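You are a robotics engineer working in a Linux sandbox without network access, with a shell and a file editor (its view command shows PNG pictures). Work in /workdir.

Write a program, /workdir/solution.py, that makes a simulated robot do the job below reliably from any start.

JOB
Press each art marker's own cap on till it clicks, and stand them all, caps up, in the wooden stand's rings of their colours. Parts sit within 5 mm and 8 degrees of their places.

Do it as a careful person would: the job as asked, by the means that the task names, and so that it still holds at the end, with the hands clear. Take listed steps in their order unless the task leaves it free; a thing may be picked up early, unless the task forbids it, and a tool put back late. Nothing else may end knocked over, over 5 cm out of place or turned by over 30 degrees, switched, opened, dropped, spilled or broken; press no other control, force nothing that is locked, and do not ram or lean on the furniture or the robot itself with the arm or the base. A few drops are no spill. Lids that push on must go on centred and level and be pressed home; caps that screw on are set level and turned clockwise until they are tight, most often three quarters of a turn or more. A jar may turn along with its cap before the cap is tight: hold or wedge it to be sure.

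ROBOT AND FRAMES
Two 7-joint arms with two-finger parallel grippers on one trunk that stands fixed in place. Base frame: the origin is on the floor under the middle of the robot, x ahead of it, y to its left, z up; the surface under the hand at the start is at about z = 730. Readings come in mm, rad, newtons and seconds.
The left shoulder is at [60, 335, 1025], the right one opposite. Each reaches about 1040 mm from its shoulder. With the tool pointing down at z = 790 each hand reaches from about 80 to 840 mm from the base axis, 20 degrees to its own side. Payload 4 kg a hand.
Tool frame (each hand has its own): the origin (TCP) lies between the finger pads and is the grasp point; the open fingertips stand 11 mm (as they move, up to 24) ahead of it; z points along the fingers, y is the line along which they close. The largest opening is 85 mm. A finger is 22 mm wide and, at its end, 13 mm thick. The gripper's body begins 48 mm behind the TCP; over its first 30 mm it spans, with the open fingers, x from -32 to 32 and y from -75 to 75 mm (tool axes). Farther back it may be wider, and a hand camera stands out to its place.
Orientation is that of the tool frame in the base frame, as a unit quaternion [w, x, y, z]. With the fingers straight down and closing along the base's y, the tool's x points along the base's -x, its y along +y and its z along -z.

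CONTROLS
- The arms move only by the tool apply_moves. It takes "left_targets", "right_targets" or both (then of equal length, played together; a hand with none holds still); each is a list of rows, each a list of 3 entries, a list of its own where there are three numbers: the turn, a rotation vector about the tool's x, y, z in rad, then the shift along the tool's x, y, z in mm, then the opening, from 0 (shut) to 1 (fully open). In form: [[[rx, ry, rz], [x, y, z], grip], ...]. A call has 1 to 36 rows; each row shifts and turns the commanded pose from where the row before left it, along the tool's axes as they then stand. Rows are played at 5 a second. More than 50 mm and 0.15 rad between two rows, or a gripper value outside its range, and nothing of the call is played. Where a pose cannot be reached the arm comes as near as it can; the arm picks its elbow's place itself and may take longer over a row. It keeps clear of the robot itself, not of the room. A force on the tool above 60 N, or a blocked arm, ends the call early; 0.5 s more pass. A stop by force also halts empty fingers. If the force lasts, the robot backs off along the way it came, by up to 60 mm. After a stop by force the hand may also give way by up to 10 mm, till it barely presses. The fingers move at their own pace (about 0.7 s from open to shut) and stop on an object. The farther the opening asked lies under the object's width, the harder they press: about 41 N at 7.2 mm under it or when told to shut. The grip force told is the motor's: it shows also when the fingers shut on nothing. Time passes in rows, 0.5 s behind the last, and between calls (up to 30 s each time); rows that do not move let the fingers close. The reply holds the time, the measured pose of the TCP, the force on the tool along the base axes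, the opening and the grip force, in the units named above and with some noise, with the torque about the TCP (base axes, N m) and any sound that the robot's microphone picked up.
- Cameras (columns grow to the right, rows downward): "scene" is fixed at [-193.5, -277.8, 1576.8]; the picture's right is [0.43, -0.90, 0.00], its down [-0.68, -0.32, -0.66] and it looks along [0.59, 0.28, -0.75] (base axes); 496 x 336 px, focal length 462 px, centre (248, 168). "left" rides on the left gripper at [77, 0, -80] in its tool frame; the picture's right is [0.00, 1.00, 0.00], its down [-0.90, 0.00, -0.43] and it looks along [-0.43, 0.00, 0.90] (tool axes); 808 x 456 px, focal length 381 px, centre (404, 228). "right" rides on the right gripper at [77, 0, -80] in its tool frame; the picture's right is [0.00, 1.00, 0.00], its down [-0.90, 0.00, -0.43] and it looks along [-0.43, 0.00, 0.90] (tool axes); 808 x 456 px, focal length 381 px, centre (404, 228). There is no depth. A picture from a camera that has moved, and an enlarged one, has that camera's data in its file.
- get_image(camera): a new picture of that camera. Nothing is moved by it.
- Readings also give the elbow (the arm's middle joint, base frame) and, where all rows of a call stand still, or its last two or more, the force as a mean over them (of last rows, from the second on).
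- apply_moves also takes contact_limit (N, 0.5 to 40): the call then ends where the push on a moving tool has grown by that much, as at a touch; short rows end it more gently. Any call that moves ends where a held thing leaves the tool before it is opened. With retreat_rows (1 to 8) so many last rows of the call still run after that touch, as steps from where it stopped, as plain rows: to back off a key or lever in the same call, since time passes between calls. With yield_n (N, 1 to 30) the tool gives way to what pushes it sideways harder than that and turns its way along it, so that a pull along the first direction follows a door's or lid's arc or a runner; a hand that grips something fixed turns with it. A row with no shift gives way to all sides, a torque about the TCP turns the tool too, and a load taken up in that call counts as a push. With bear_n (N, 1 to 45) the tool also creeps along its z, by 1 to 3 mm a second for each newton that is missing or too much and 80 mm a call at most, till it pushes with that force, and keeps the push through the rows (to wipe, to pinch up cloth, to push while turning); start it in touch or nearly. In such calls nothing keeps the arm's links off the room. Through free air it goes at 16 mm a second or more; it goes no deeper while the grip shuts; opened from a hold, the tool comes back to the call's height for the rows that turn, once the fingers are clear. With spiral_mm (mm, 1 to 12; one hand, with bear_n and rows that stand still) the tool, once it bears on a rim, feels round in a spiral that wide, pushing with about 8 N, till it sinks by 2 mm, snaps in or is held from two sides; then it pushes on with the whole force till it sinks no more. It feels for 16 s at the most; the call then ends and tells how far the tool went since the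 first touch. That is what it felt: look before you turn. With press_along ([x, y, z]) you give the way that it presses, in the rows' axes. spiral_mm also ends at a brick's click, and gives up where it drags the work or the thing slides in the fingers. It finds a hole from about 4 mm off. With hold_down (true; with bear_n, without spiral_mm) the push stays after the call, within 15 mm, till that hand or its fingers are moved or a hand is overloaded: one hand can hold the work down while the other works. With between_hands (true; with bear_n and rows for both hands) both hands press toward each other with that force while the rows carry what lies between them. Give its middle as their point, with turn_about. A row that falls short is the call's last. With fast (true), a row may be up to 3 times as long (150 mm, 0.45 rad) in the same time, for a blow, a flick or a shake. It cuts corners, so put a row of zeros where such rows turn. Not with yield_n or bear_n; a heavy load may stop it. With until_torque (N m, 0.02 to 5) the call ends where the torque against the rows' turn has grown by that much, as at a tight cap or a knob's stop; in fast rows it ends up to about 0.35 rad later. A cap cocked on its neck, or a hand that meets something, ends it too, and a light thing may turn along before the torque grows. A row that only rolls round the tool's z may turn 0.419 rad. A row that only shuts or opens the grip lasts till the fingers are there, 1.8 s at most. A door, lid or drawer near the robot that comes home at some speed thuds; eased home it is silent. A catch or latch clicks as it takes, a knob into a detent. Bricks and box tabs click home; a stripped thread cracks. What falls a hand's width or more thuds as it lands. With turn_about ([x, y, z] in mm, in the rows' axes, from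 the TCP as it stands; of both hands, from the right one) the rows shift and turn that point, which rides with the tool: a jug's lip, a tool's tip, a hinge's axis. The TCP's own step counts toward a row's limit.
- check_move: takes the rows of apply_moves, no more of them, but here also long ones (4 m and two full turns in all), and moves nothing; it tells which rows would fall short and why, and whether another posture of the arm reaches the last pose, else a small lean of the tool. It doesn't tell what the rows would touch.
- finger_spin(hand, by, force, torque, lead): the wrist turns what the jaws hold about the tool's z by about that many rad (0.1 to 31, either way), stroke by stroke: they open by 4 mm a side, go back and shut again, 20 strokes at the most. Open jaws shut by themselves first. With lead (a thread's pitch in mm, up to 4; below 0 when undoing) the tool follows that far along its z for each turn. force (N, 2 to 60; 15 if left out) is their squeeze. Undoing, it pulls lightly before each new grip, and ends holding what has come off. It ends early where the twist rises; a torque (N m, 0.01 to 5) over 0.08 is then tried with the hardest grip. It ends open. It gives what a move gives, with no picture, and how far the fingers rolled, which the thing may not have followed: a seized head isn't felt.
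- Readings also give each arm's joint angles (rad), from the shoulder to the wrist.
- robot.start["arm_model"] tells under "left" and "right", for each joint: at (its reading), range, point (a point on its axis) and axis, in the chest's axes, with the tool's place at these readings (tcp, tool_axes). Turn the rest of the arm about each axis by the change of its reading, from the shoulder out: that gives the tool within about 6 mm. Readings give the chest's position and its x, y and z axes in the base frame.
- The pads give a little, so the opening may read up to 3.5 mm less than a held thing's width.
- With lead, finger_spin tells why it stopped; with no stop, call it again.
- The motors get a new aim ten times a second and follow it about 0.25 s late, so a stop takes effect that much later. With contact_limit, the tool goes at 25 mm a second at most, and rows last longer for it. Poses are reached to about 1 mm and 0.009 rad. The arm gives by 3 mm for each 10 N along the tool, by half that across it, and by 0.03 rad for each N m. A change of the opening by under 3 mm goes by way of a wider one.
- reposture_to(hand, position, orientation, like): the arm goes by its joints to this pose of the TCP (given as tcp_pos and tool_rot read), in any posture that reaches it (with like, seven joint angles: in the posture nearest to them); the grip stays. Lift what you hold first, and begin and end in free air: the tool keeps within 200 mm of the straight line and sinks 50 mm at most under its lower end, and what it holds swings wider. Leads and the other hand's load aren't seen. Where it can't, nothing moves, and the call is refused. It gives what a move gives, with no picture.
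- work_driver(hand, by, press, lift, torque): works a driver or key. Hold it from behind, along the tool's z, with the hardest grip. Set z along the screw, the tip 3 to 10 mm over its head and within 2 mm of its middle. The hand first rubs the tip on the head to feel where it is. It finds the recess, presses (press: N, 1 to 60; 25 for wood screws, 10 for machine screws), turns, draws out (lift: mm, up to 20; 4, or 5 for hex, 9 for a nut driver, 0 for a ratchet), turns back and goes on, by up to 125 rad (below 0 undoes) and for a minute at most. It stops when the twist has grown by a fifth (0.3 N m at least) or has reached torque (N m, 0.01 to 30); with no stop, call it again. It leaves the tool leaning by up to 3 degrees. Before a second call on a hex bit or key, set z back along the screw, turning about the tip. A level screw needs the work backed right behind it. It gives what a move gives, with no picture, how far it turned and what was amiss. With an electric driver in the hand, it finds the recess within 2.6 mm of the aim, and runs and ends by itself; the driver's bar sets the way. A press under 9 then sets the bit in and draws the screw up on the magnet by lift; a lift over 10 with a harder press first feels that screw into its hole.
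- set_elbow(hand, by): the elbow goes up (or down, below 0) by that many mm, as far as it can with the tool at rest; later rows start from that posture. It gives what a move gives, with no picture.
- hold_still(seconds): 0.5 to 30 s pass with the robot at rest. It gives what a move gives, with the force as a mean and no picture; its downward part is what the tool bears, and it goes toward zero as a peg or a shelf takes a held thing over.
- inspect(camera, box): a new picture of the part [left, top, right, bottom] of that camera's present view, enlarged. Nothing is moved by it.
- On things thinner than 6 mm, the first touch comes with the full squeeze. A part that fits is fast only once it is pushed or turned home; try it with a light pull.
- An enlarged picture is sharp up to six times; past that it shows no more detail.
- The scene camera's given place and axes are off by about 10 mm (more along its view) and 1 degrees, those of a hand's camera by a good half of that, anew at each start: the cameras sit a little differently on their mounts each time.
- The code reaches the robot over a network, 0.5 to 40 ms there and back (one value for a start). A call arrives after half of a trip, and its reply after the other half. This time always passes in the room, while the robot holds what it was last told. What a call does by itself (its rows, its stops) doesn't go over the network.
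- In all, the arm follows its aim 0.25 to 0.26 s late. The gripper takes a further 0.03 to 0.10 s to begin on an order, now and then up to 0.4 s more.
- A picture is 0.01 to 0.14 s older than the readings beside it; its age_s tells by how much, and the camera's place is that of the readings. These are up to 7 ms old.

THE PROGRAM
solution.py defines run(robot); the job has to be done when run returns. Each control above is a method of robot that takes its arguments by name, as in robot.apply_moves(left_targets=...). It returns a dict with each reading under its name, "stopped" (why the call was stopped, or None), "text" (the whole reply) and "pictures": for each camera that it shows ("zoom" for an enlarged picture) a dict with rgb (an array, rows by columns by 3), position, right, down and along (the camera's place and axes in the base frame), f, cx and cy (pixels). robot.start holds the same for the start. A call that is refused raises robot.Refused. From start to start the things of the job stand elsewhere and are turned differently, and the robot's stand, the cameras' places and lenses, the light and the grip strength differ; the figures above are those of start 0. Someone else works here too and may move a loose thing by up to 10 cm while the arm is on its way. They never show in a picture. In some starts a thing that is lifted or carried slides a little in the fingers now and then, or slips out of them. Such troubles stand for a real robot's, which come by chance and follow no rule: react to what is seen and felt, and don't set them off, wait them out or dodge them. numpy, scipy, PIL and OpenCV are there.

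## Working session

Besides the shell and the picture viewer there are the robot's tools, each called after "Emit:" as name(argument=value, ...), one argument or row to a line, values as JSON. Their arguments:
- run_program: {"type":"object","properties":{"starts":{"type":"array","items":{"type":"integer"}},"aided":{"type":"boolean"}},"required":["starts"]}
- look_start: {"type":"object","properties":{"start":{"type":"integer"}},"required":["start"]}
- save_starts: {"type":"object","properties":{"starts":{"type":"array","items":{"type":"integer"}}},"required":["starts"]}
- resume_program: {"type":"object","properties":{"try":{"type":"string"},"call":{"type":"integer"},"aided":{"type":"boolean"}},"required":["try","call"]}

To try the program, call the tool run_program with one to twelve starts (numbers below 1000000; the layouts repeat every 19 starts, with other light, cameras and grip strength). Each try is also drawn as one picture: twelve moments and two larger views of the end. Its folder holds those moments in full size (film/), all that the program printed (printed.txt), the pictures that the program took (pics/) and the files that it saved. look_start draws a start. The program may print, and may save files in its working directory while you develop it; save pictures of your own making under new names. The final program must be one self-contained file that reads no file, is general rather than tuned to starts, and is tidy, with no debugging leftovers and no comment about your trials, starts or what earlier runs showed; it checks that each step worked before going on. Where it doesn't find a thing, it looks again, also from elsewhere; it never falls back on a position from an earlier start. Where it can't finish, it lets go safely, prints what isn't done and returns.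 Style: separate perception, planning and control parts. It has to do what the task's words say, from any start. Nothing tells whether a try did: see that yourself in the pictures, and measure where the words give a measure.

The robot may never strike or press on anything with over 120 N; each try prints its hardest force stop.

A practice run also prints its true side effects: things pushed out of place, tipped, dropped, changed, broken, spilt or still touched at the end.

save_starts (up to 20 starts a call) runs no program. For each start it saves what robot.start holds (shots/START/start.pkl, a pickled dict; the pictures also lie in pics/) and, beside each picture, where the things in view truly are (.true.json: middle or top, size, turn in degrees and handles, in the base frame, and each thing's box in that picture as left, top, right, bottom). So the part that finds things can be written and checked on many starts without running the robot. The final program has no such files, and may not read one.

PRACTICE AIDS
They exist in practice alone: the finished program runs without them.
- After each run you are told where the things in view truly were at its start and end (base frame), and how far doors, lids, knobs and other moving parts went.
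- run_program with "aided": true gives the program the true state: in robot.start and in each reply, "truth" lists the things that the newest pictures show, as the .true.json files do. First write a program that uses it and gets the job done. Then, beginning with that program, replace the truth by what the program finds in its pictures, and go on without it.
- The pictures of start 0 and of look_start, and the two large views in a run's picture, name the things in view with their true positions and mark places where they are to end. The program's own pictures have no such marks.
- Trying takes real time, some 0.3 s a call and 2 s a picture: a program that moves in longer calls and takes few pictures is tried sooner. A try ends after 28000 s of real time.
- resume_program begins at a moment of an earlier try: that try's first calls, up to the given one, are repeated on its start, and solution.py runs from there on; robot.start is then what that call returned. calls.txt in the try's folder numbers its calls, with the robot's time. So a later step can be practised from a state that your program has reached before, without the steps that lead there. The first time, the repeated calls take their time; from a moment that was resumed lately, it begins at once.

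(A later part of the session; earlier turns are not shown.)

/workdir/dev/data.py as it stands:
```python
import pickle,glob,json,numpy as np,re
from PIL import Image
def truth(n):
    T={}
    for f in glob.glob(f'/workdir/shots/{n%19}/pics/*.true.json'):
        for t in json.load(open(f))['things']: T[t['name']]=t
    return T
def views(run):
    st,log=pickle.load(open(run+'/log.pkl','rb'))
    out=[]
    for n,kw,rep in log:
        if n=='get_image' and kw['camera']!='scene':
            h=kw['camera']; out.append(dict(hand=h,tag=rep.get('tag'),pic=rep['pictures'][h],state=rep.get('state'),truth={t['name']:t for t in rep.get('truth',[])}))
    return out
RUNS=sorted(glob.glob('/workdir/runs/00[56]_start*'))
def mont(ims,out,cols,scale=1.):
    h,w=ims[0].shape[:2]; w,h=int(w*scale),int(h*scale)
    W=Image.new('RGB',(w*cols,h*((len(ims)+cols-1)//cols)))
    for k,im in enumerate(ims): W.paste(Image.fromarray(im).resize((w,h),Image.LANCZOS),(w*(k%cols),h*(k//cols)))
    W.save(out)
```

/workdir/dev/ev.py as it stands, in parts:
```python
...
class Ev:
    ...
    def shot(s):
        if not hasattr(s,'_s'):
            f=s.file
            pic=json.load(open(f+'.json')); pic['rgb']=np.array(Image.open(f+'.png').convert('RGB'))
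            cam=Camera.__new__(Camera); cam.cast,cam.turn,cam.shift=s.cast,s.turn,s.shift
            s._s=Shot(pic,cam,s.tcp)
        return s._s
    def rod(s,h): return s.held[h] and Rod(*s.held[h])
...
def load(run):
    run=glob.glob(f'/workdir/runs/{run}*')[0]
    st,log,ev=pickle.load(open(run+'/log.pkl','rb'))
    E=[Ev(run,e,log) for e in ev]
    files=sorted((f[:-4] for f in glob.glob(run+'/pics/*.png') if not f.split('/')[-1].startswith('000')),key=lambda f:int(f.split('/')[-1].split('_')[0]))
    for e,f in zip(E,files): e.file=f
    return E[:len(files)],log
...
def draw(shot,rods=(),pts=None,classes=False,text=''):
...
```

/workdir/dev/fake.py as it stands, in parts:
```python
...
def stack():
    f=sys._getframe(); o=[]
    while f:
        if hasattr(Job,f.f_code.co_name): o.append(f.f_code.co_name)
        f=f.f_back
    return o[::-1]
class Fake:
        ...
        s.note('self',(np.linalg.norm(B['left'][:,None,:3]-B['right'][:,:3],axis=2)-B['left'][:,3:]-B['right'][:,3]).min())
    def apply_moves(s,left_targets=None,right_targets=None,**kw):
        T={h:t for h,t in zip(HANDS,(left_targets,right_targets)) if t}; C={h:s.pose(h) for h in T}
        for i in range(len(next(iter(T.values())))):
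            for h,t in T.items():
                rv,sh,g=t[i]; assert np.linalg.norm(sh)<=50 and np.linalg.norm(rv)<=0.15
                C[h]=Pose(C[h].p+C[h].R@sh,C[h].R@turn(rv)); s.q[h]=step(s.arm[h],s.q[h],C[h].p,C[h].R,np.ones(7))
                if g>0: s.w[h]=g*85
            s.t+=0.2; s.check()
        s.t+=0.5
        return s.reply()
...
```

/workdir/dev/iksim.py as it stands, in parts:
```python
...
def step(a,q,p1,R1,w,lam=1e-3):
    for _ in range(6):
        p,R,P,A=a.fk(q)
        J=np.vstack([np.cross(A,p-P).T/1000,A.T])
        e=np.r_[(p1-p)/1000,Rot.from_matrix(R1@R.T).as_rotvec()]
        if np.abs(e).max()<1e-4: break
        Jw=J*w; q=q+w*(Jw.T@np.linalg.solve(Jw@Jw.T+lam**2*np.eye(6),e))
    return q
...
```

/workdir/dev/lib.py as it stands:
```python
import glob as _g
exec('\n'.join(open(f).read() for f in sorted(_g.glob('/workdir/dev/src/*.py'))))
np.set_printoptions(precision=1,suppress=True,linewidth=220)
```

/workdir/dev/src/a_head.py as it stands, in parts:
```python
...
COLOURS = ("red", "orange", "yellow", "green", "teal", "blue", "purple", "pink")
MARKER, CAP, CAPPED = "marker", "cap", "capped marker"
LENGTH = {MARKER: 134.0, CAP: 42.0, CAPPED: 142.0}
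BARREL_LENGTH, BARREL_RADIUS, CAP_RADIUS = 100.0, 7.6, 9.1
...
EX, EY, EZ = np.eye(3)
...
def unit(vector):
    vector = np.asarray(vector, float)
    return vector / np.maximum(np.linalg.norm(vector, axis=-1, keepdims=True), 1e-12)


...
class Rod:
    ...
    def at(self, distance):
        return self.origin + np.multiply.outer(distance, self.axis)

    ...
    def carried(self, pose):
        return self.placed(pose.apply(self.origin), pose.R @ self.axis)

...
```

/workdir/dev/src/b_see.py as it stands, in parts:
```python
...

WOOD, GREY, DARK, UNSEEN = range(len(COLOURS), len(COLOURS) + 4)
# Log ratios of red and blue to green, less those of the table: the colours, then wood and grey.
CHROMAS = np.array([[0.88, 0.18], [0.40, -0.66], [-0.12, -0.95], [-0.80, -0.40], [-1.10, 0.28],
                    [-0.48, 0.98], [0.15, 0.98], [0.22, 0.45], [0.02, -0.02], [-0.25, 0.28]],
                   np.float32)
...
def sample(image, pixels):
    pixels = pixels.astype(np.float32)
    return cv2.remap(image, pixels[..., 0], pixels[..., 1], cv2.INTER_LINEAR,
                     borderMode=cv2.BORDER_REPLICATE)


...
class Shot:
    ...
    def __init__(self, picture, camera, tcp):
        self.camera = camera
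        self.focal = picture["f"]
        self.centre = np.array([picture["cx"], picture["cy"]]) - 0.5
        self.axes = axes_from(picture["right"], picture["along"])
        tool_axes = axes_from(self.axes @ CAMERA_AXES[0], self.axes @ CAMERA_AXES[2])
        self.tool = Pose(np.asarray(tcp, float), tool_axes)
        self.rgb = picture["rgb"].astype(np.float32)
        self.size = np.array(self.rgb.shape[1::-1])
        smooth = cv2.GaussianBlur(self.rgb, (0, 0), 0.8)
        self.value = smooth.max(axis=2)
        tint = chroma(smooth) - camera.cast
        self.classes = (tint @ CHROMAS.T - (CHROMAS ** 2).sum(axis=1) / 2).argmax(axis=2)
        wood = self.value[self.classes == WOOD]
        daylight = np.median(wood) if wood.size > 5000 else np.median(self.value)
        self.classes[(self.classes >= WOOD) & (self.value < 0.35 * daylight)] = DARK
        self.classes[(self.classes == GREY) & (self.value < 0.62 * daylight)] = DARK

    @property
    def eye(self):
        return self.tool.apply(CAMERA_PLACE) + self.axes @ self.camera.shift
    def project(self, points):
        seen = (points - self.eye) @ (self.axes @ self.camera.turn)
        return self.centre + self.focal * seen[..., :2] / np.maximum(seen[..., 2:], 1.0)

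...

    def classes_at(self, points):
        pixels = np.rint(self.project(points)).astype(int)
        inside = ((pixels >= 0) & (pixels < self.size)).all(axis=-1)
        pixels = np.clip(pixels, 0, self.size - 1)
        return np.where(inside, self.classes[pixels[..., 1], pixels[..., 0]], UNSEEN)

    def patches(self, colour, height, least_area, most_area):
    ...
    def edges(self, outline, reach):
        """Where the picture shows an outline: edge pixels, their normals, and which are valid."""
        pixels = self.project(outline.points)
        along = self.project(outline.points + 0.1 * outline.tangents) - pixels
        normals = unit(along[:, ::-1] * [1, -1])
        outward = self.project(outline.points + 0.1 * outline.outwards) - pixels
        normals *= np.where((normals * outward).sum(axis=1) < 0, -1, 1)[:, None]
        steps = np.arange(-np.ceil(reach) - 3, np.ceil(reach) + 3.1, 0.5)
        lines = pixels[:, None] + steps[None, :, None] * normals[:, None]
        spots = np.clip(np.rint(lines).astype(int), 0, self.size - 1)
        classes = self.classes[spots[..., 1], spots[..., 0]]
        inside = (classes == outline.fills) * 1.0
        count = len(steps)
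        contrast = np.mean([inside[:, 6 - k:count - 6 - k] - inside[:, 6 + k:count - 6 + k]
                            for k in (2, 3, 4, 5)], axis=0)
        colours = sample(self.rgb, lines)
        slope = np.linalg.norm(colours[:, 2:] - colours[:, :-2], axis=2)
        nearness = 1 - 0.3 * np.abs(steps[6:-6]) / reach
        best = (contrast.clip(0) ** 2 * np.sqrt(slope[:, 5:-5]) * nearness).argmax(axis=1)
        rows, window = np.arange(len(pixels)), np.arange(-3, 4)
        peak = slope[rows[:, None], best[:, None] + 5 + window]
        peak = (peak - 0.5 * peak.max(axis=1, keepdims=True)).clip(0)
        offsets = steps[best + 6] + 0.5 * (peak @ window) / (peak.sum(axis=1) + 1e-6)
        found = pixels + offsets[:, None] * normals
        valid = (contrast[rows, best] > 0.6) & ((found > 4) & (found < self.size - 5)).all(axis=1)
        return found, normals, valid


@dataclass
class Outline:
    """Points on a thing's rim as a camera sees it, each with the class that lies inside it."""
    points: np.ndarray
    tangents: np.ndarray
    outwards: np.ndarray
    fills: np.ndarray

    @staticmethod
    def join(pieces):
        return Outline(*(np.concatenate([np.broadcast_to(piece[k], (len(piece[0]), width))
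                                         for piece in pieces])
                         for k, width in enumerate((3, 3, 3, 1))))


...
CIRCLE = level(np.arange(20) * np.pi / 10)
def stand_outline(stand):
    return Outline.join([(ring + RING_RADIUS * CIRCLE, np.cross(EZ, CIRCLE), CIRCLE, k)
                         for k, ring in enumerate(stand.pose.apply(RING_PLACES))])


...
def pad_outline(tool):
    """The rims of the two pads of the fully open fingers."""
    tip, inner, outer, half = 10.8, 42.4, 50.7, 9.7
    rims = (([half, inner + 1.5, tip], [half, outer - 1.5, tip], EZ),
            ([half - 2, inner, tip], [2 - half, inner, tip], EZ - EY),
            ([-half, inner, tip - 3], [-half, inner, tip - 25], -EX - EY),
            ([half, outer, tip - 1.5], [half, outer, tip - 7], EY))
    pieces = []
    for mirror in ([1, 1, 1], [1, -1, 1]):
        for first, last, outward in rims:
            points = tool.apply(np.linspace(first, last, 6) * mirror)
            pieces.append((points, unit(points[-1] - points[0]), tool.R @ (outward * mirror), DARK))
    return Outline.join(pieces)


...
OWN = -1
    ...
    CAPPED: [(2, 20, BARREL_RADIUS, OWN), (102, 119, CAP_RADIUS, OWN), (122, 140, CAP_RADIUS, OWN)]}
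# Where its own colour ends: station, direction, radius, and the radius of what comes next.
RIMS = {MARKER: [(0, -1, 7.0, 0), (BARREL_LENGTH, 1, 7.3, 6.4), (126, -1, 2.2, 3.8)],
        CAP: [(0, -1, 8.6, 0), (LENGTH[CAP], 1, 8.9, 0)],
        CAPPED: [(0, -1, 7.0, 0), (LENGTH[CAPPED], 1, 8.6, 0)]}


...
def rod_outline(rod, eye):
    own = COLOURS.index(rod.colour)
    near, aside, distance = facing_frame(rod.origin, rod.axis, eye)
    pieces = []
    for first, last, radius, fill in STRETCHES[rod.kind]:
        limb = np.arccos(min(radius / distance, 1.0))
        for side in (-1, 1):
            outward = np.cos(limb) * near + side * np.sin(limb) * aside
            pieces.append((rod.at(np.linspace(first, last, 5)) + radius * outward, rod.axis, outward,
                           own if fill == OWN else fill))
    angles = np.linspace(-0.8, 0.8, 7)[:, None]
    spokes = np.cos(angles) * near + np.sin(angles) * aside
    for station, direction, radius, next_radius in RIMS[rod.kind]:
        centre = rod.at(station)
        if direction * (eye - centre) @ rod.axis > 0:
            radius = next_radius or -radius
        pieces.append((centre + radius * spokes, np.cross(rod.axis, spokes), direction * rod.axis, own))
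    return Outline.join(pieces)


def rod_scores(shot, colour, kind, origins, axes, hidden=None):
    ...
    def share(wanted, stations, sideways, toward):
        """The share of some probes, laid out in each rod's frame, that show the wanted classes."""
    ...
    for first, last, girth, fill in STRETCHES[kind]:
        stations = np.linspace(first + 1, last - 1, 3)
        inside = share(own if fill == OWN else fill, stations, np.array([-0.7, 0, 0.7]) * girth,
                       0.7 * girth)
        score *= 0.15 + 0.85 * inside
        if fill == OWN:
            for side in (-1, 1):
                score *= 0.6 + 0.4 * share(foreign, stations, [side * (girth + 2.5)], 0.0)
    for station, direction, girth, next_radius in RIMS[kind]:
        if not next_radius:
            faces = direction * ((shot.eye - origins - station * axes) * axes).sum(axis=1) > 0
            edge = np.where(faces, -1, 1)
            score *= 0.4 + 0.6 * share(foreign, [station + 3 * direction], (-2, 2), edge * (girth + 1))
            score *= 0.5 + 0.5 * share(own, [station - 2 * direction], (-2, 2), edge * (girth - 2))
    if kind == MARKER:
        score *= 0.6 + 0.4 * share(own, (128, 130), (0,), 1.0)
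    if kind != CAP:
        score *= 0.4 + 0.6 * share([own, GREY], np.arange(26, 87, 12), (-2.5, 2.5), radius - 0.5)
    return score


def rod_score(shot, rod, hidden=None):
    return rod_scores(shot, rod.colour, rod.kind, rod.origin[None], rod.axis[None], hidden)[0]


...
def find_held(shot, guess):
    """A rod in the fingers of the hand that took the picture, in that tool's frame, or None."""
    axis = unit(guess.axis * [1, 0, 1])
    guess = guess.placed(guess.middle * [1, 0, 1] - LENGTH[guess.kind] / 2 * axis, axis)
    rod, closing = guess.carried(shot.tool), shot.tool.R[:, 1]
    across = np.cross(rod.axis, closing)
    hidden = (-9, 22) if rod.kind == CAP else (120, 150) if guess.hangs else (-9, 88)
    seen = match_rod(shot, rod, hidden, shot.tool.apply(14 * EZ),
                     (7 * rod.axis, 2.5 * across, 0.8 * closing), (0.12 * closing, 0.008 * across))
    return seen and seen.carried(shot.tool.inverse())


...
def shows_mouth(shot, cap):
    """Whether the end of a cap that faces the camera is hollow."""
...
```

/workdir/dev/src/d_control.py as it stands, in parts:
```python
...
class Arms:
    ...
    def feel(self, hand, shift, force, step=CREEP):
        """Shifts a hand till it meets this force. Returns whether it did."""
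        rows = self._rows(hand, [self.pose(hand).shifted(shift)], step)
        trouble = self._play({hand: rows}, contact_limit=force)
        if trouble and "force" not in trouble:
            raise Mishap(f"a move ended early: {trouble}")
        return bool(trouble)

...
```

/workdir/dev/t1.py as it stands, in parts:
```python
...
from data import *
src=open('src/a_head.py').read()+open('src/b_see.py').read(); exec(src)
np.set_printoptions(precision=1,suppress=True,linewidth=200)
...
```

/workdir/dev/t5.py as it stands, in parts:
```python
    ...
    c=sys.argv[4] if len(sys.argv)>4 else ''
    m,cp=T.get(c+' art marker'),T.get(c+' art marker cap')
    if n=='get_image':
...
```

View /workdir/dev/m.png

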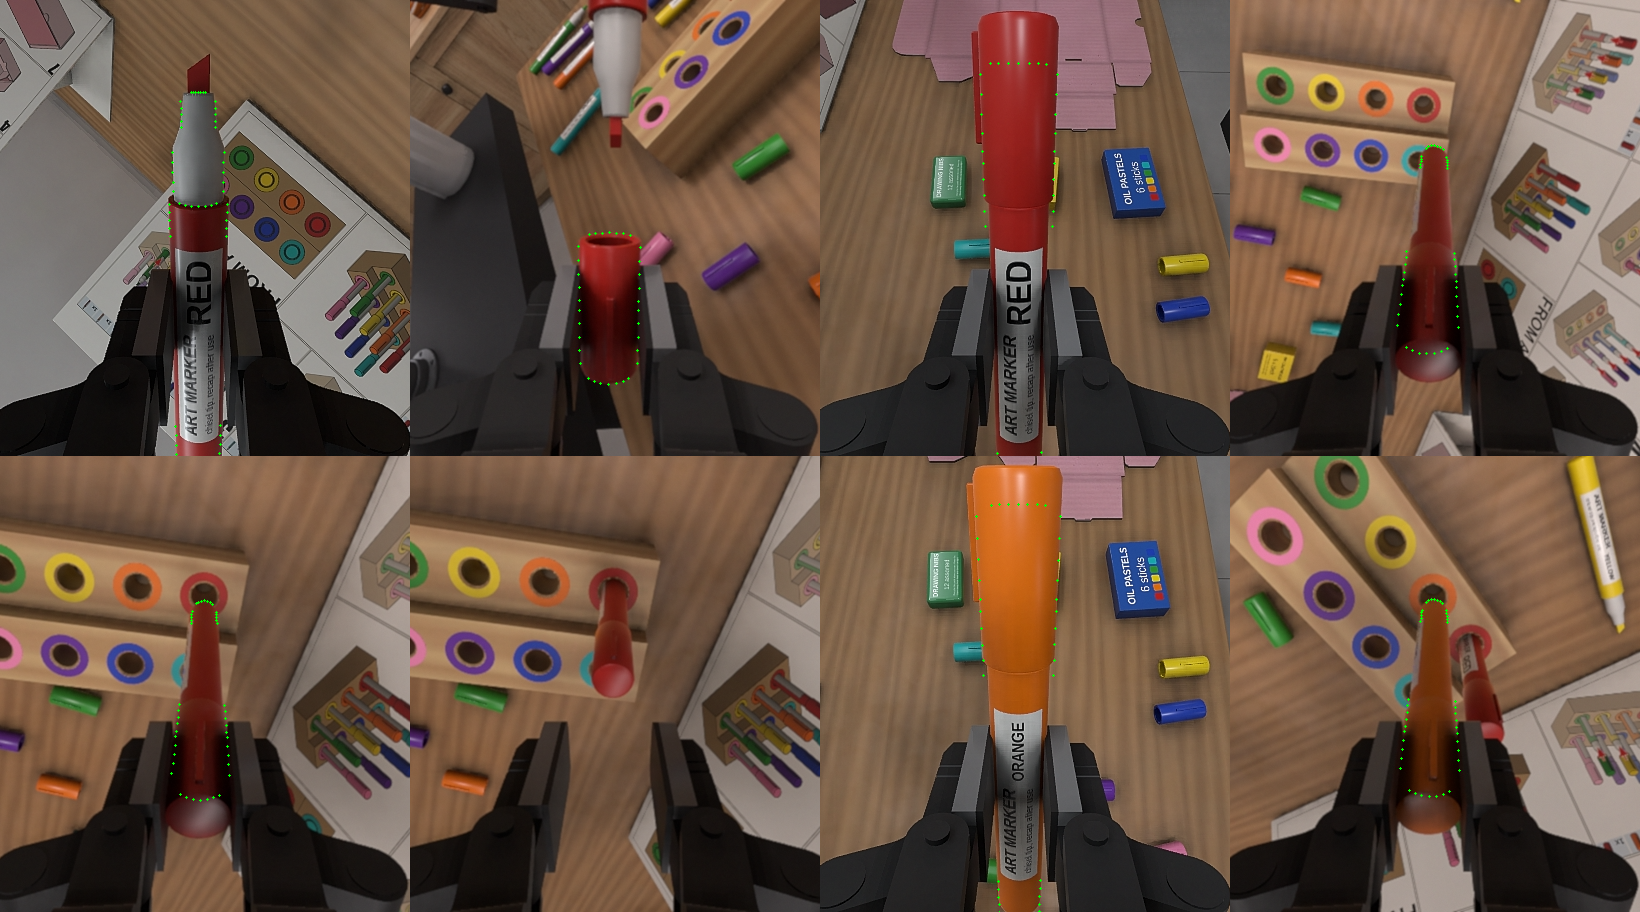

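```bash
cd /workdir/dev; cat > t7.py <<'E'
from ev import *
import sys
np.set_printoptions(precision=2)
for run in sys.argv[1:]:
  E,log=load(run)
  for k,(n,kw,r) in enumerate(log,1):
    if n=='apply_moves' and kw.get('contact_limit',0)>=9:
        e=[e for e in E if e.call<k][-1]; c=e.held['left'][0]
        for kk in (k-1,k):
            r=log[kk-1][2]; T={t['name']:t for t in r.get('truth',[])}
            m,cp=T.get(c+' art marker'),T.get(c+' art marker cap')
            if m and cp: print(kk,c,r.get('heard'),m['centre'],m['yaw'],m['tilt'],'|',cp['centre'],cp['yaw'],cp['tilt'],'dir',unit(np.subtract(cp['centre'],m['centre'])),'tq',r['left_wrist_torque'],r['right_wrist_torque'])
print(m,cp)
E
python3 t7.py 009_start0 009_start6 009_start13
```

```text
68 yellow None [379.0, -197.0, 972.0] 108.0 114 | [315.0, -252.0, 935.0] 152.0 110 dir [-0.69 -0.6  -0.4 ] tq [-0.01, 0.03, 0.0] [0.01, -0.02, -0.04]
69 yellow None [385.0, -193.0, 975.0] 109.0 115 | [347.0, -228.0, 954.0] 152.0 110 dir [-0.68 -0.63 -0.38] tq [-0.05, 0.0, 0.02] [0.01, -0.02, 0.0]
69 yellow None [385.0, -193.0, 975.0] 109.0 115 | [347.0, -228.0, 954.0] 152.0 110 dir [-0.68 -0.63 -0.38] tq [-0.05, 0.0, 0.02] [0.01, -0.02, 0.0]
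70 yellow None [393.0, -186.0, 979.0] 109.0 115 | [357.0, -221.0, 958.0] 152.0 110 dir [-0.66 -0.64 -0.39] tq [-0.03, 0.06, -0.02] [-0.02, 0.02, 0.04]
74 yellow None [393.0, -187.0, 979.0] 109.0 115 | [331.0, -245.0, 942.0] 155.0 110 dir [-0.67 -0.63 -0.4 ] tq [0.0, -0.02, 0.0] [0.02, 0.01, 0.0]
75 yellow None [398.0, -183.0, 982.0] 110.0 115 | [363.0, -218.0, 961.0] 155.0 109 dir [-0.65 -0.65 -0.39] tq [-0.05, 0.05, 0.0] [0.0, -0.03, -0.08]
75 yellow None [398.0, -183.0, 982.0] 110.0 115 | [363.0, -218.0, 961.0] 155.0 109 dir [-0.65 -0.65 -0.39] tq [-0.05, 0.05, 0.0] [0.0, -0.03, -0.08]
76 yellow None [406.0, -176.0, 988.0] 111.0 115 | [371.0, -212.0, 966.0] 155.0 110 dir [-0.64 -0.66 -0.4 ] tq [-0.05, 0.06, 0.0] [-0.01, -0.04, -0.02]
82 yellow None [407.0, -176.0, 987.0] 111.0 116 | [347.0, -236.0, 949.0] 157.0 110 dir [-0.65 -0.65 -0.41] tq [-0.01, -0.01, 0.0] [0.02, 0.0, 0.01]
83 yellow None [412.0, -172.0, 990.0] 111.0 116 | [378.0, -209.0, 969.0] 156.0 109 dir [-0.62 -0.68 -0.39] tq [-0.03, 0.0, 0.02] [0.0, 0.0, -0.01]
83 yellow None [412.0, -172.0, 990.0] 111.0 116 | [378.0, -209.0, 969.0] 156.0 109 dir [-0.62 -0.68 -0.39] tq [-0.03, 0.0, 0.02] [0.0, 0.0, -0.01]
84 yellow None [420.0, -164.0, 996.0] 112.0 116 | [387.0, -201.0, 974.0] 157.0 109 dir [-0.61 -0.68 -0.41] tq [-0.07, 0.07, -0.04] [-0.05, -0.05, -0.05]
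93 yellow None [373.0, -196.0, 974.0] 107.0 121 | [318.0, -257.0, 928.0] 161.0 113 dir [-0.58 -0.65 -0.49] tq [0.02, -0.02, -0.02] [0.0, -0.02, -0.02]
94 yellow None [377.0, -193.0, 978.0] 108.0 121 | [346.0, -230.0, 951.0] 161.0 113 dir [-0.56 -0.67 -0.49] tq [-0.06, 0.0, 0.04] [0.06, -0.05, -0.02]
94 yellow None [377.0, -193.0, 978.0] 108.0 121 | [346.0, -230.0, 951.0] 161.0 113 dir [-0.56 -0.67 -0.49] tq [-0.06, 0.0, 0.04] [0.06, -0.05, -0.02]
95 yellow None [384.0, -185.0, 983.0] 109.0 121 | [354.0, -223.0, 957.0] 161.0 113 dir [-0.55 -0.69 -0.47] tq [-0.02, 0.07, 0.0] [0.07, -0.05, -0.02]
100 yellow None [385.0, -186.0, 983.0] 109.0 122 | [333.0, -247.0, 936.0] 164.0 116 dir [-0.56 -0.66 -0.51] tq [0.01, 0.01, 0.01] [0.0, 0.0, 0.02]
101 yellow None [388.0, -182.0, 986.0] 109.0 122 | [358.0, -219.0, 959.0] 164.0 116 dir [-0.55 -0.68 -0.49] tq [-0.05, 0.02, 0.02] [0.03, 0.01, 0.0]
101 yellow None [388.0, -182.0, 986.0] 109.0 122 | [358.0, -219.0, 959.0] 164.0 116 dir [-0.55 -0.68 -0.49] tq [-0.05, 0.02, 0.02] [0.03, 0.01, 0.0]
102 yellow None [394.0, -176.0, 992.0] 110.0 122 | [365.0, -213.0, 965.0] 164.0 116 dir [-0.53 -0.68 -0.5 ] tq [-0.06, 0.04, -0.04] [-0.02, -0.02, -0.02]
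107 yellow None [395.0, -176.0, 991.0] 110.0 122 | [346.0, -239.0, 944.0] 165.0 115 dir [-0.53 -0.68 -0.51] tq [0.01, -0.05, 0.0] [0.01, 0.03, 0.02]
108 yellow None [399.0, -172.0, 995.0] 110.0 122 | [371.0, -210.0, 968.0] 165.0 115 dir [-0.51 -0.7  -0.5 ] tq [-0.05, 0.05, 0.0] [0.01, -0.02, -0.05]
108 yellow None [399.0, -172.0, 995.0] 110.0 122 | [371.0, -210.0, 968.0] 165.0 115 dir [-0.51 -0.7  -0.5 ] tq [-0.05, 0.05, 0.0] [0.01, -0.02, -0.05]
109 yellow None [406.0, -164.0, 1001.0] 111.0 122 | [378.0, -203.0, 974.0] 165.0 115 dir [-0.51 -0.71 -0.49] tq [-0.02, 0.07, -0.06] [0.04, -0.04, 0.0]
121 yellow None [374.0, -197.0, 972.0] 108.0 118 | [316.0, -255.0, 929.0] 159.0 116 dir [-0.63 -0.63 -0.46] tq [0.0, -0.01, -0.01] [0.02, 0.02, -0.03]
122 yellow snap [378.0, -194.0, 975.0] 109.0 118 | [345.0, -229.0, 951.0] 159.0 116 dir [-0.61 -0.65 -0.45] tq [-0.13, 0.09, 0.06] [0.15, -0.08, -0.02]
69 red None [580.0, -209.0, 972.0] 109.0 117 | [520.0, -267.0, 931.0] 158.0 117 dir [-0.65 -0.62 -0.44] tq [0.0, 0.0, 0.02] [-0.01, 0.0, 0.0]
70 red snap [587.0, -204.0, 976.0] 109.0 118 | [552.0, -238.0, 952.0] 158.0 117 dir [-0.64 -0.63 -0.44] tq [-0.07, 0.06, -0.02] [-0.1, -0.12, 0.23]
135 orange None [579.0, -208.0, 973.0] 108.0 117 | [518.0, -265.0, 932.0] 157.0 116 dir [-0.66 -0.61 -0.44] tq [-0.01, -0.01, 0.01] [0.0, -0.04, 0.0]
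136 orange snap [587.0, -202.0, 977.0] 108.0 117 | [552.0, -236.0, 953.0] 157.0 116 dir [-0.64 -0.63 -0.44] tq [-0.1, 0.03, 0.0] [-0.06, -0.09, 0.19]
63 red None [456.0, -120.0, 973.0] 107.0 116 | [396.0, -177.0, 932.0] 158.0 116 dir [-0.65 -0.62 -0.44] tq [-0.02, 0.01, -0.02] [0.02, -0.02, 0.05]
64 red snap [462.0, -116.0, 976.0] 108.0 116 | [427.0, -150.0, 953.0] 158.0 116 dir [-0.65 -0.63 -0.43] tq [-0.12, 0.05, -0.03] [0.1, -0.08, 0.04]
123 orange None [455.0, -120.0, 972.0] 109.0 118 | [396.0, -178.0, 929.0] 164.0 116 dir [-0.63 -0.62 -0.46] tq [0.02, 0.03, 0.01] [0.0, 0.0, 0.01]
124 orange snap [460.0, -116.0, 975.0] 110.0 118 | [426.0, -150.0, 951.0] 164.0 117 dir [-0.63 -0.63 -0.45] tq [-0.1, 0.13, -0.03] [0.08, -0.1, -0.07]
{'name': 'orange art marker', 'centre': [460.0, -116.0, 975.0], 'size': [15.0, 15.0, 134.0], 'yaw': 110.0, 'tilt': 118, 'foot_top_z': [934.0, 1016.0]} {'name': 'orange art marker cap', 'centre': [426.0, -150.0, 951.0], 'size': [18.0, 19.0, 42.0], 'yaw': 164.0, 'tilt': 117, 'foot_top_z': [930.0, 972.0]}
```

```bash
cd /workdir/dev; python3 - <<'E'
s=open('src/b_see.py').read()
def rep(a,b):
    global s
    assert s.count(a)==1,(s.count(a),a)
    s=s.replace(a,b)
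rep('''        self.classes[(self.classes == GREY) & (self.value < 0.62 * daylight)] = DARK
''','''        self.classes[(self.classes == GREY) & (self.value < 0.62 * daylight)] = DARK
        slope = np.linalg.norm(np.concatenate(np.gradient(smooth, axis=(0, 1)), axis=2), axis=2)
        self.sharpness = cv2.dilate((slope / (0.08 * daylight)).clip(0, 1) ** 2, np.ones((7, 7)))
''')
a=s.index("        inside = (classes == outline.fills) * 1.0"); b=s.index("        nearness = 1 - 0.3")
s=s[:a]+'''        colours = sample(self.rgb, lines)
        slope = np.linalg.norm(colours[:, 2:] - colours[:, :-2], axis=2)

        def flanks(values):
            """The means of some values just inside and just outside each step."""
            return (np.mean([np.roll(values, way * k, axis=1)[:, 6:-6] for k in (2, 3, 4, 5)], axis=0)
                    for way in (1, -1))

        within, beyond = flanks(classes == outline.fills)
        shade, light = flanks(colours.max(axis=2))
        contrast = np.select([outline.cues == GLOSSY, outline.cues == HOLLOW],
                             [(0.8 + 0.2 * within - beyond) * (slope[:, 5:-5] > 6),
                              light > 1.15 * shade + 2], within - beyond)
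'''+s[b:]
rep('''@dataclass
class Outline:
    """Points on a thing's rim as a camera sees it, each with the class that lies inside it."""
    points: np.ndarray
    tangents: np.ndarray
    outwards: np.ndarray
    fills: np.ndarray
''','''@dataclass
class Outline:
    """Points on a thing's rim as a camera sees it, each with the class inside it and its cue."""
    points: np.ndarray
    tangents: np.ndarray
    outwards: np.ndarray
    fills: np.ndarray
    cues: np.ndarray
''')
rep("enumerate((3, 3, 3, 1))","enumerate((3, 3, 3, 1, 1))")
rep("WOOD, GREY, DARK, UNSEEN = range(len(COLOURS), len(COLOURS) + 4)\n",'''WOOD, GREY, DARK, UNSEEN = range(len(COLOURS), len(COLOURS) + 4)
# How an edge shows: its class ends there, or gloss may hide that class, or it is darker inside.
PLAIN, GLOSSY, HOLLOW = range(3)
''')
rep("np.cross(EZ, CIRCLE), CIRCLE, k)","np.cross(EZ, CIRCLE), CIRCLE, k, PLAIN)")
rep('''            pieces.append((points, unit(points[-1] - points[0]), tool.R @ (outward * mirror), DARK))''','''            pieces.append((points, unit(points[-1] - points[0]), tool.R @ (outward * mirror), DARK,
                           PLAIN))''')
rep('''# Where its own colour ends: station, direction, radius, and the radius of what comes next.
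RIMS = {MARKER: [(0, -1, 7.0, 0), (BARREL_LENGTH, 1, 7.3, 6.4), (126, -1, 2.2, 3.8)],
        CAP: [(0, -1, 8.6, 0), (LENGTH[CAP], 1, 8.9, 0)],
        CAPPED: [(0, -1, 7.0, 0), (LENGTH[CAPPED], 1, 8.6, 0)]}
''','''# Where its own colour ends: station, direction, radius, the radius of what comes next, and cue.
RIMS = {MARKER: [(0, -1, 7.0, 0, PLAIN), (BARREL_LENGTH, 1, 7.3, 6.4, PLAIN),
                 (126, -1, 2.2, 3.8, PLAIN)],
        CAP: [(0, -1, 8.6, 0, GLOSSY), (LENGTH[CAP], 1, 8.9, 0, PLAIN)],
        CAPPED: [(0, -1, 7.0, 0, PLAIN), (LENGTH[CAPPED], 1, 8.6, 0, GLOSSY)]}
MOUTH_RADIUS = 6.8
''')
rep("                           own if fill == OWN else fill))\n","                           own if fill == OWN else fill, PLAIN))\n")
rep('''    for station, direction, radius, next_radius in RIMS[rod.kind]:''','''    tangents = np.cross(rod.axis, spokes)
    for station, direction, radius, next_radius, cue in RIMS[rod.kind]:''')
rep('''        pieces.append((centre + radius * spokes, np.cross(rod.axis, spokes), direction * rod.axis, own))
''','''        pieces.append((centre + radius * spokes, tangents, direction * rod.axis, own, cue))
    if rod.kind == CAP and distance < 150 and unit(eye - rod.end) @ rod.axis > 0.15:
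        pieces.append((rod.end + MOUTH_RADIUS * spokes, tangents, spokes, own, HOLLOW))
''')
a=s.index("    for station, direction, girth, next_radius in RIMS[kind]:"); b=s.index("    if kind == MARKER:\n        score")
s=s[:a]+'''    for station, direction, girth, next_radius, _ in RIMS[kind]:
        if next_radius:
            continue
        centres = origins + station * axes
        edge = np.where(direction * ((shot.eye - centres) * axes).sum(axis=1) > 0, -1, 1)
        score *= 0.4 + 0.6 * share(foreign, [station + 3 * direction], (-2, 2), edge * (girth + 1))
        arc = np.stack([centres + girth * (np.cos(angle) * edge[:, None] * near + np.sin(angle) * aside)
                        for angle in (-0.8, -0.4, 0.0, 0.4, 0.8)], axis=1)
        if not hidden or not hidden[0] < station < hidden[1]:
            score *= 0.2 + 0.8 * shot.sharpness_at(arc).mean(axis=1) ** 2
'''+s[b:]
rep('''    def classes_at(self, points):
        pixels = np.rint(self.project(points)).astype(int)
        inside = ((pixels >= 0) & (pixels < self.size)).all(axis=-1)
        pixels = np.clip(pixels, 0, self.size - 1)
        return np.where(inside, self.classes[pixels[..., 1], pixels[..., 0]], UNSEEN)
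''','''    def _look_up(self, image, points, outside):
        pixels = np.rint(self.project(points)).astype(int)
        inside = ((pixels >= 0) & (pixels < self.size)).all(axis=-1)
        pixels = np.clip(pixels, 0, self.size - 1)
        return np.where(inside, image[pixels[..., 1], pixels[..., 0]], outside)

    def classes_at(self, points):
        return self._look_up(self.classes, points, UNSEEN)

    def sharpness_at(self, points):
        return self._look_up(self.sharpness, points, 0.8)
''')
rep("(120, 150) if guess.hangs","(112, 141) if guess.hangs")
open('src/b_see.py','w').write(s)
E
cat > t8.py <<'E'
"""all in-hand fits of some runs against the truth"""
from ev import *
import sys,time
kinds=sys.argv[1]; ims=[]
def hid(r): return (-9,22) if r.kind==CAP else (112,141) if r.hangs else (-9,88)
for run in sys.argv[2:]:
  E,log=load(run); first={}
  for e in E:
    if 'check_hold' not in e.where: continue
    g=e.rod(e.hand); tag='h' if g.hangs else {MARKER:'m',CAP:'c',CAPPED:'k'}[g.kind]
    if tag not in kinds: continue
    g0=first.setdefault((g.colour,tag),g)
    m,c=e.truth.get(g.colour+' art marker'),e.truth.get(g.colour+' art marker cap')
    r=find_held(e.shot,g0)
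    if r is None: print(run,e.call,tag,'none'); ims.append(draw(e.shot,[],text=str(e.call))[:,250:560]); continue
    w=r.carried(e.shot.tool); R=e.shot.tool.R; o=''
    if tag=='c' and c: o='err %s tilt err %.1f mouth %s'%((w.middle-c['centre'])@R,np.degrees(np.arccos(-w.axis[2]))-c['tilt'],shows_mouth(e.shot,w))
    elif m: 
        o='err %s tilt err %.1f'%((w.at(67)-m['centre'])@R,np.degrees(np.arccos(w.axis[2]))-m['tilt'])
        if c and tag!='m': o+=' cap err %s'%((w.at(121)-c['centre'])@R)
    print(run,e.call,g.colour,tag,'pitch %.1f (prior %.1f)'%tuple(np.degrees(np.arctan2(x.axis[2],x.axis[0])) for x in (r,g0)),o,'sc %.2f'%rod_score(e.shot,w,hid(r)))
    ims.append(draw(e.shot,[w],text=str(e.call))[:,250:560])
mont(ims[:18],'m.png',6,0.85)
E
python3 t8.py c 008 009_start0 009_start6 009_start13; python3 t8.py hk 009_start0 009_start6 009_start13
```

```text
008 46 yellow c pitch -16.1 (prior -15.1) err [1.6 0.5 0.5] tilt err 0.9 mouth True sc 0.75
008 53 yellow c pitch -18.4 (prior -15.1) err [1.8 0.3 1. ] tilt err 0.5 mouth True sc 0.89
008 61 yellow c pitch -18.3 (prior -15.1) err [1.5 0.4 0. ] tilt err 0.1 mouth True sc 0.89
008 68 yellow c pitch -18.5 (prior -15.1) err [ 1.2 -0.   0.8] tilt err 0.8 mouth True sc 0.86
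008 81 yellow c pitch -18.4 (prior -15.1) err [2.  0.1 0.4] tilt err 0.7 mouth True sc 0.86
008 88 yellow c pitch -18.2 (prior -15.1) err [ 1.5 -0.1  0.7] tilt err 0.3 mouth True sc 0.86
008 96 yellow c pitch -18.3 (prior -15.1) err [1.5 0.1 0.7] tilt err 0.7 mouth True sc 0.89
008 107 yellow c pitch -18.4 (prior -15.1) err [1.9 0.6 0.2] tilt err 0.0 mouth True sc 0.86
008 113 yellow c pitch -18.3 (prior -15.1) err [1.5 0.2 0. ] tilt err 0.8 mouth True sc 0.86
008 121 yellow c pitch -18.4 (prior -15.1) err [1.7 0.3 1. ] tilt err 0.6 mouth True sc 0.89
008 132 yellow c pitch -18.4 (prior -15.1) err [1.6 0.2 0.2] tilt err 0.5 mouth True sc 0.86
009_start0 57 yellow c pitch -15.7 (prior -14.9) err [ 1.2 -0.   1.2] tilt err 0.6 mouth True sc 0.75
009_start0 64 yellow c pitch -17.9 (prior -14.9) err [1.6 0.2 0.3] tilt err 1.0 mouth True sc 0.89
009_start0 73 yellow c pitch -22.0 (prior -14.9) err [1.  0.1 3.5] tilt err 3.7 mouth True sc 0.68
009_start0 79 yellow c pitch -17.7 (prior -14.9) err [ 1.2 -0.2  0.9] tilt err 0.3 mouth True sc 0.78
009_start0 92 yellow c pitch -17.7 (prior -14.9) err [ 1.6 -0.3  0.3] tilt err 0.4 mouth True sc 0.80
009_start0 98 yellow c pitch -20.9 (prior -14.9) err [ 1.6 -0.   2.4] tilt err 3.2 mouth True sc 0.86
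009_start0 105 yellow c pitch -17.8 (prior -14.9) err [1.9 0.2 0.9] tilt err 0.7 mouth True sc 0.86
009_start0 117 yellow c pitch -19.7 (prior -14.9) err [ 1.9 -0.3  1.1] tilt err 0.3 mouth True sc 0.75
009_start6 60 red c pitch 7.7 (prior 10.1) err [ 0.2 -0.4  0.8] tilt err 2.3 mouth True sc 0.94
009_start6 67 red c pitch 8.4 (prior 10.1) err [ 0.5 -0.4  0.9] tilt err 1.0 mouth True sc 1.00
009_start6 125 orange c pitch 12.8 (prior 14.6) err [-0.1  0.4  2.2] tilt err 1.3 mouth True sc 1.00
009_start6 132 orange c pitch 13.2 (prior 14.6) err [ 0.2 -0.1  1.3] tilt err 1.2 mouth True sc 1.00
009_start0 128 yellow k pitch -2.3 (prior -2.2) err [-0.1 -0.3 -2.6] tilt err -2.4 cap err [-0.   0.2 -4.8] sc 0.68
009_start0 142 yellow h pitch -96.8 (prior -95.0) err [-1.4  0.2  3.8] tilt err 1.0 cap err [-4.1  0.2  4.1] sc 0.81
009_start0 144 yellow h pitch -97.0 (prior -95.0) err [-1.2 -0.4  3.5] tilt err -0.8 cap err [-3.3 -0.4  3.8] sc 1.00
009_start6 74 red k pitch 17.6 (prior 14.4) err [1.4 0.2 0.6] tilt err 3.0 cap err [0.8 1.1 3. ] sc 0.60
009_start6 87 red h pitch -97.8 (prior -95.2) err [ 0.2 -0.4 -7.4] tilt err 1.4 cap err [-3.   0.3 -6.8] sc 0.70
009_start6 89 red h pitch -96.5 (prior -95.2) err [-0.6  0.2  3.5] tilt err -0.6 cap err [-2.9  0.2  3.7] sc 0.64
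009_start6 142 orange k pitch 8.4 (prior 10.3) err [ 0.6 -0.4 -3.2] tilt err -2.1 cap err [ 0.3  0.2 -5.1] sc 0.68
009_start6 155 orange h pitch -96.6 (prior -95.1) err [-0.3 -0.6 -0.2] tilt err -0.3 cap err [-2.9 -0.8  0.3] sc 0.74
009_start6 157 orange h pitch -96.9 (prior -95.1) err [ 0.6 -0.4  1.6] tilt err -1.7 cap err [-1.9 -0.2  1.9] sc 0.50
009_start13 68 red k pitch 2.4 (prior 4.0) err [-0.5 -0.2 -2.5] tilt err -3.0 cap err [-0.3  0.4 -4.9] sc 0.59
009_start13 79 red h pitch -96.3 (prior -94.5) err [-2.3  0.1  4.4] tilt err 0.9 cap err [-3.8 -0.4  4.7] sc 0.39
009_start13 81 red h pitch -96.7 (prior -94.5) err [-1.4  0.1  4. ] tilt err 1.8 cap err [-4.1 -0.1  4.3] sc 0.50
009_start13 128 orange k pitch -1.3 (prior -6.9) err [ 0.5 -0.2  0. ] tilt err 1.3 cap err [0.1 0.8 1. ] sc 0.55
009_start13 142 orange h pitch -99.2 (prior -95.0) err [-2.7 -0.4 -1.8] tilt err 3.4 cap err [-7.  -0.2 -1.2] sc 0.64
009_start13 144 orange h pitch -96.5 (prior -95.0) err [-0.9 -0.3  3.8] tilt err 1.0 cap err [-3.2  0.4  4. ] sc 0.63Traceback (most recent call last):
  File "/workdir/dev/t8.py", line 14, in <module>
    r=find_held(e.shot,g0)
  File "<string>", line 651, in find_held
  File "<string>", line 594, in match_rod
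  File "<string>", line 358, in fit_outlines
    return func(*args, **kwargs)
    result = trf(vector_fun.fun, vector_fun.jac, x0, f0, J0, lb, ub, ftol, xtol,
                 gtol, max_nfev, x_scale, loss_function, tr_solver,
                 tr_options.copy(), verbose, callback=callback_wrapped)
    return trf_no_bounds(
        fun, jac, x0, f0, J0, ftol, xtol, gtol, max_nfev, x_scale,
        loss_function, tr_solver, tr_options, verbose, callback=callback)
    f_new = fun(x_new)
    self._update_fun()
    ~~~~~~~~~~~~~~~~^^
    self.f = self.fun_wrapped(xp_copy(self.x))
             ~~~~~~~~~~~~~~~~^^^^^^^^^^^^^^^^^
    return np.atleast_1d(self.fun(x))
                         ~~~~~~~~^^^
    return self.f(x, *self.args, **self.kwargs)
           ~~~~~~^^^^^^^^^^^^^^^^^^^^^^^^^^^^^^
  File "<string>", line 354, in residuals
ValueError: operands could not be broadcast together with shapes (41,2) (34,2) 
```

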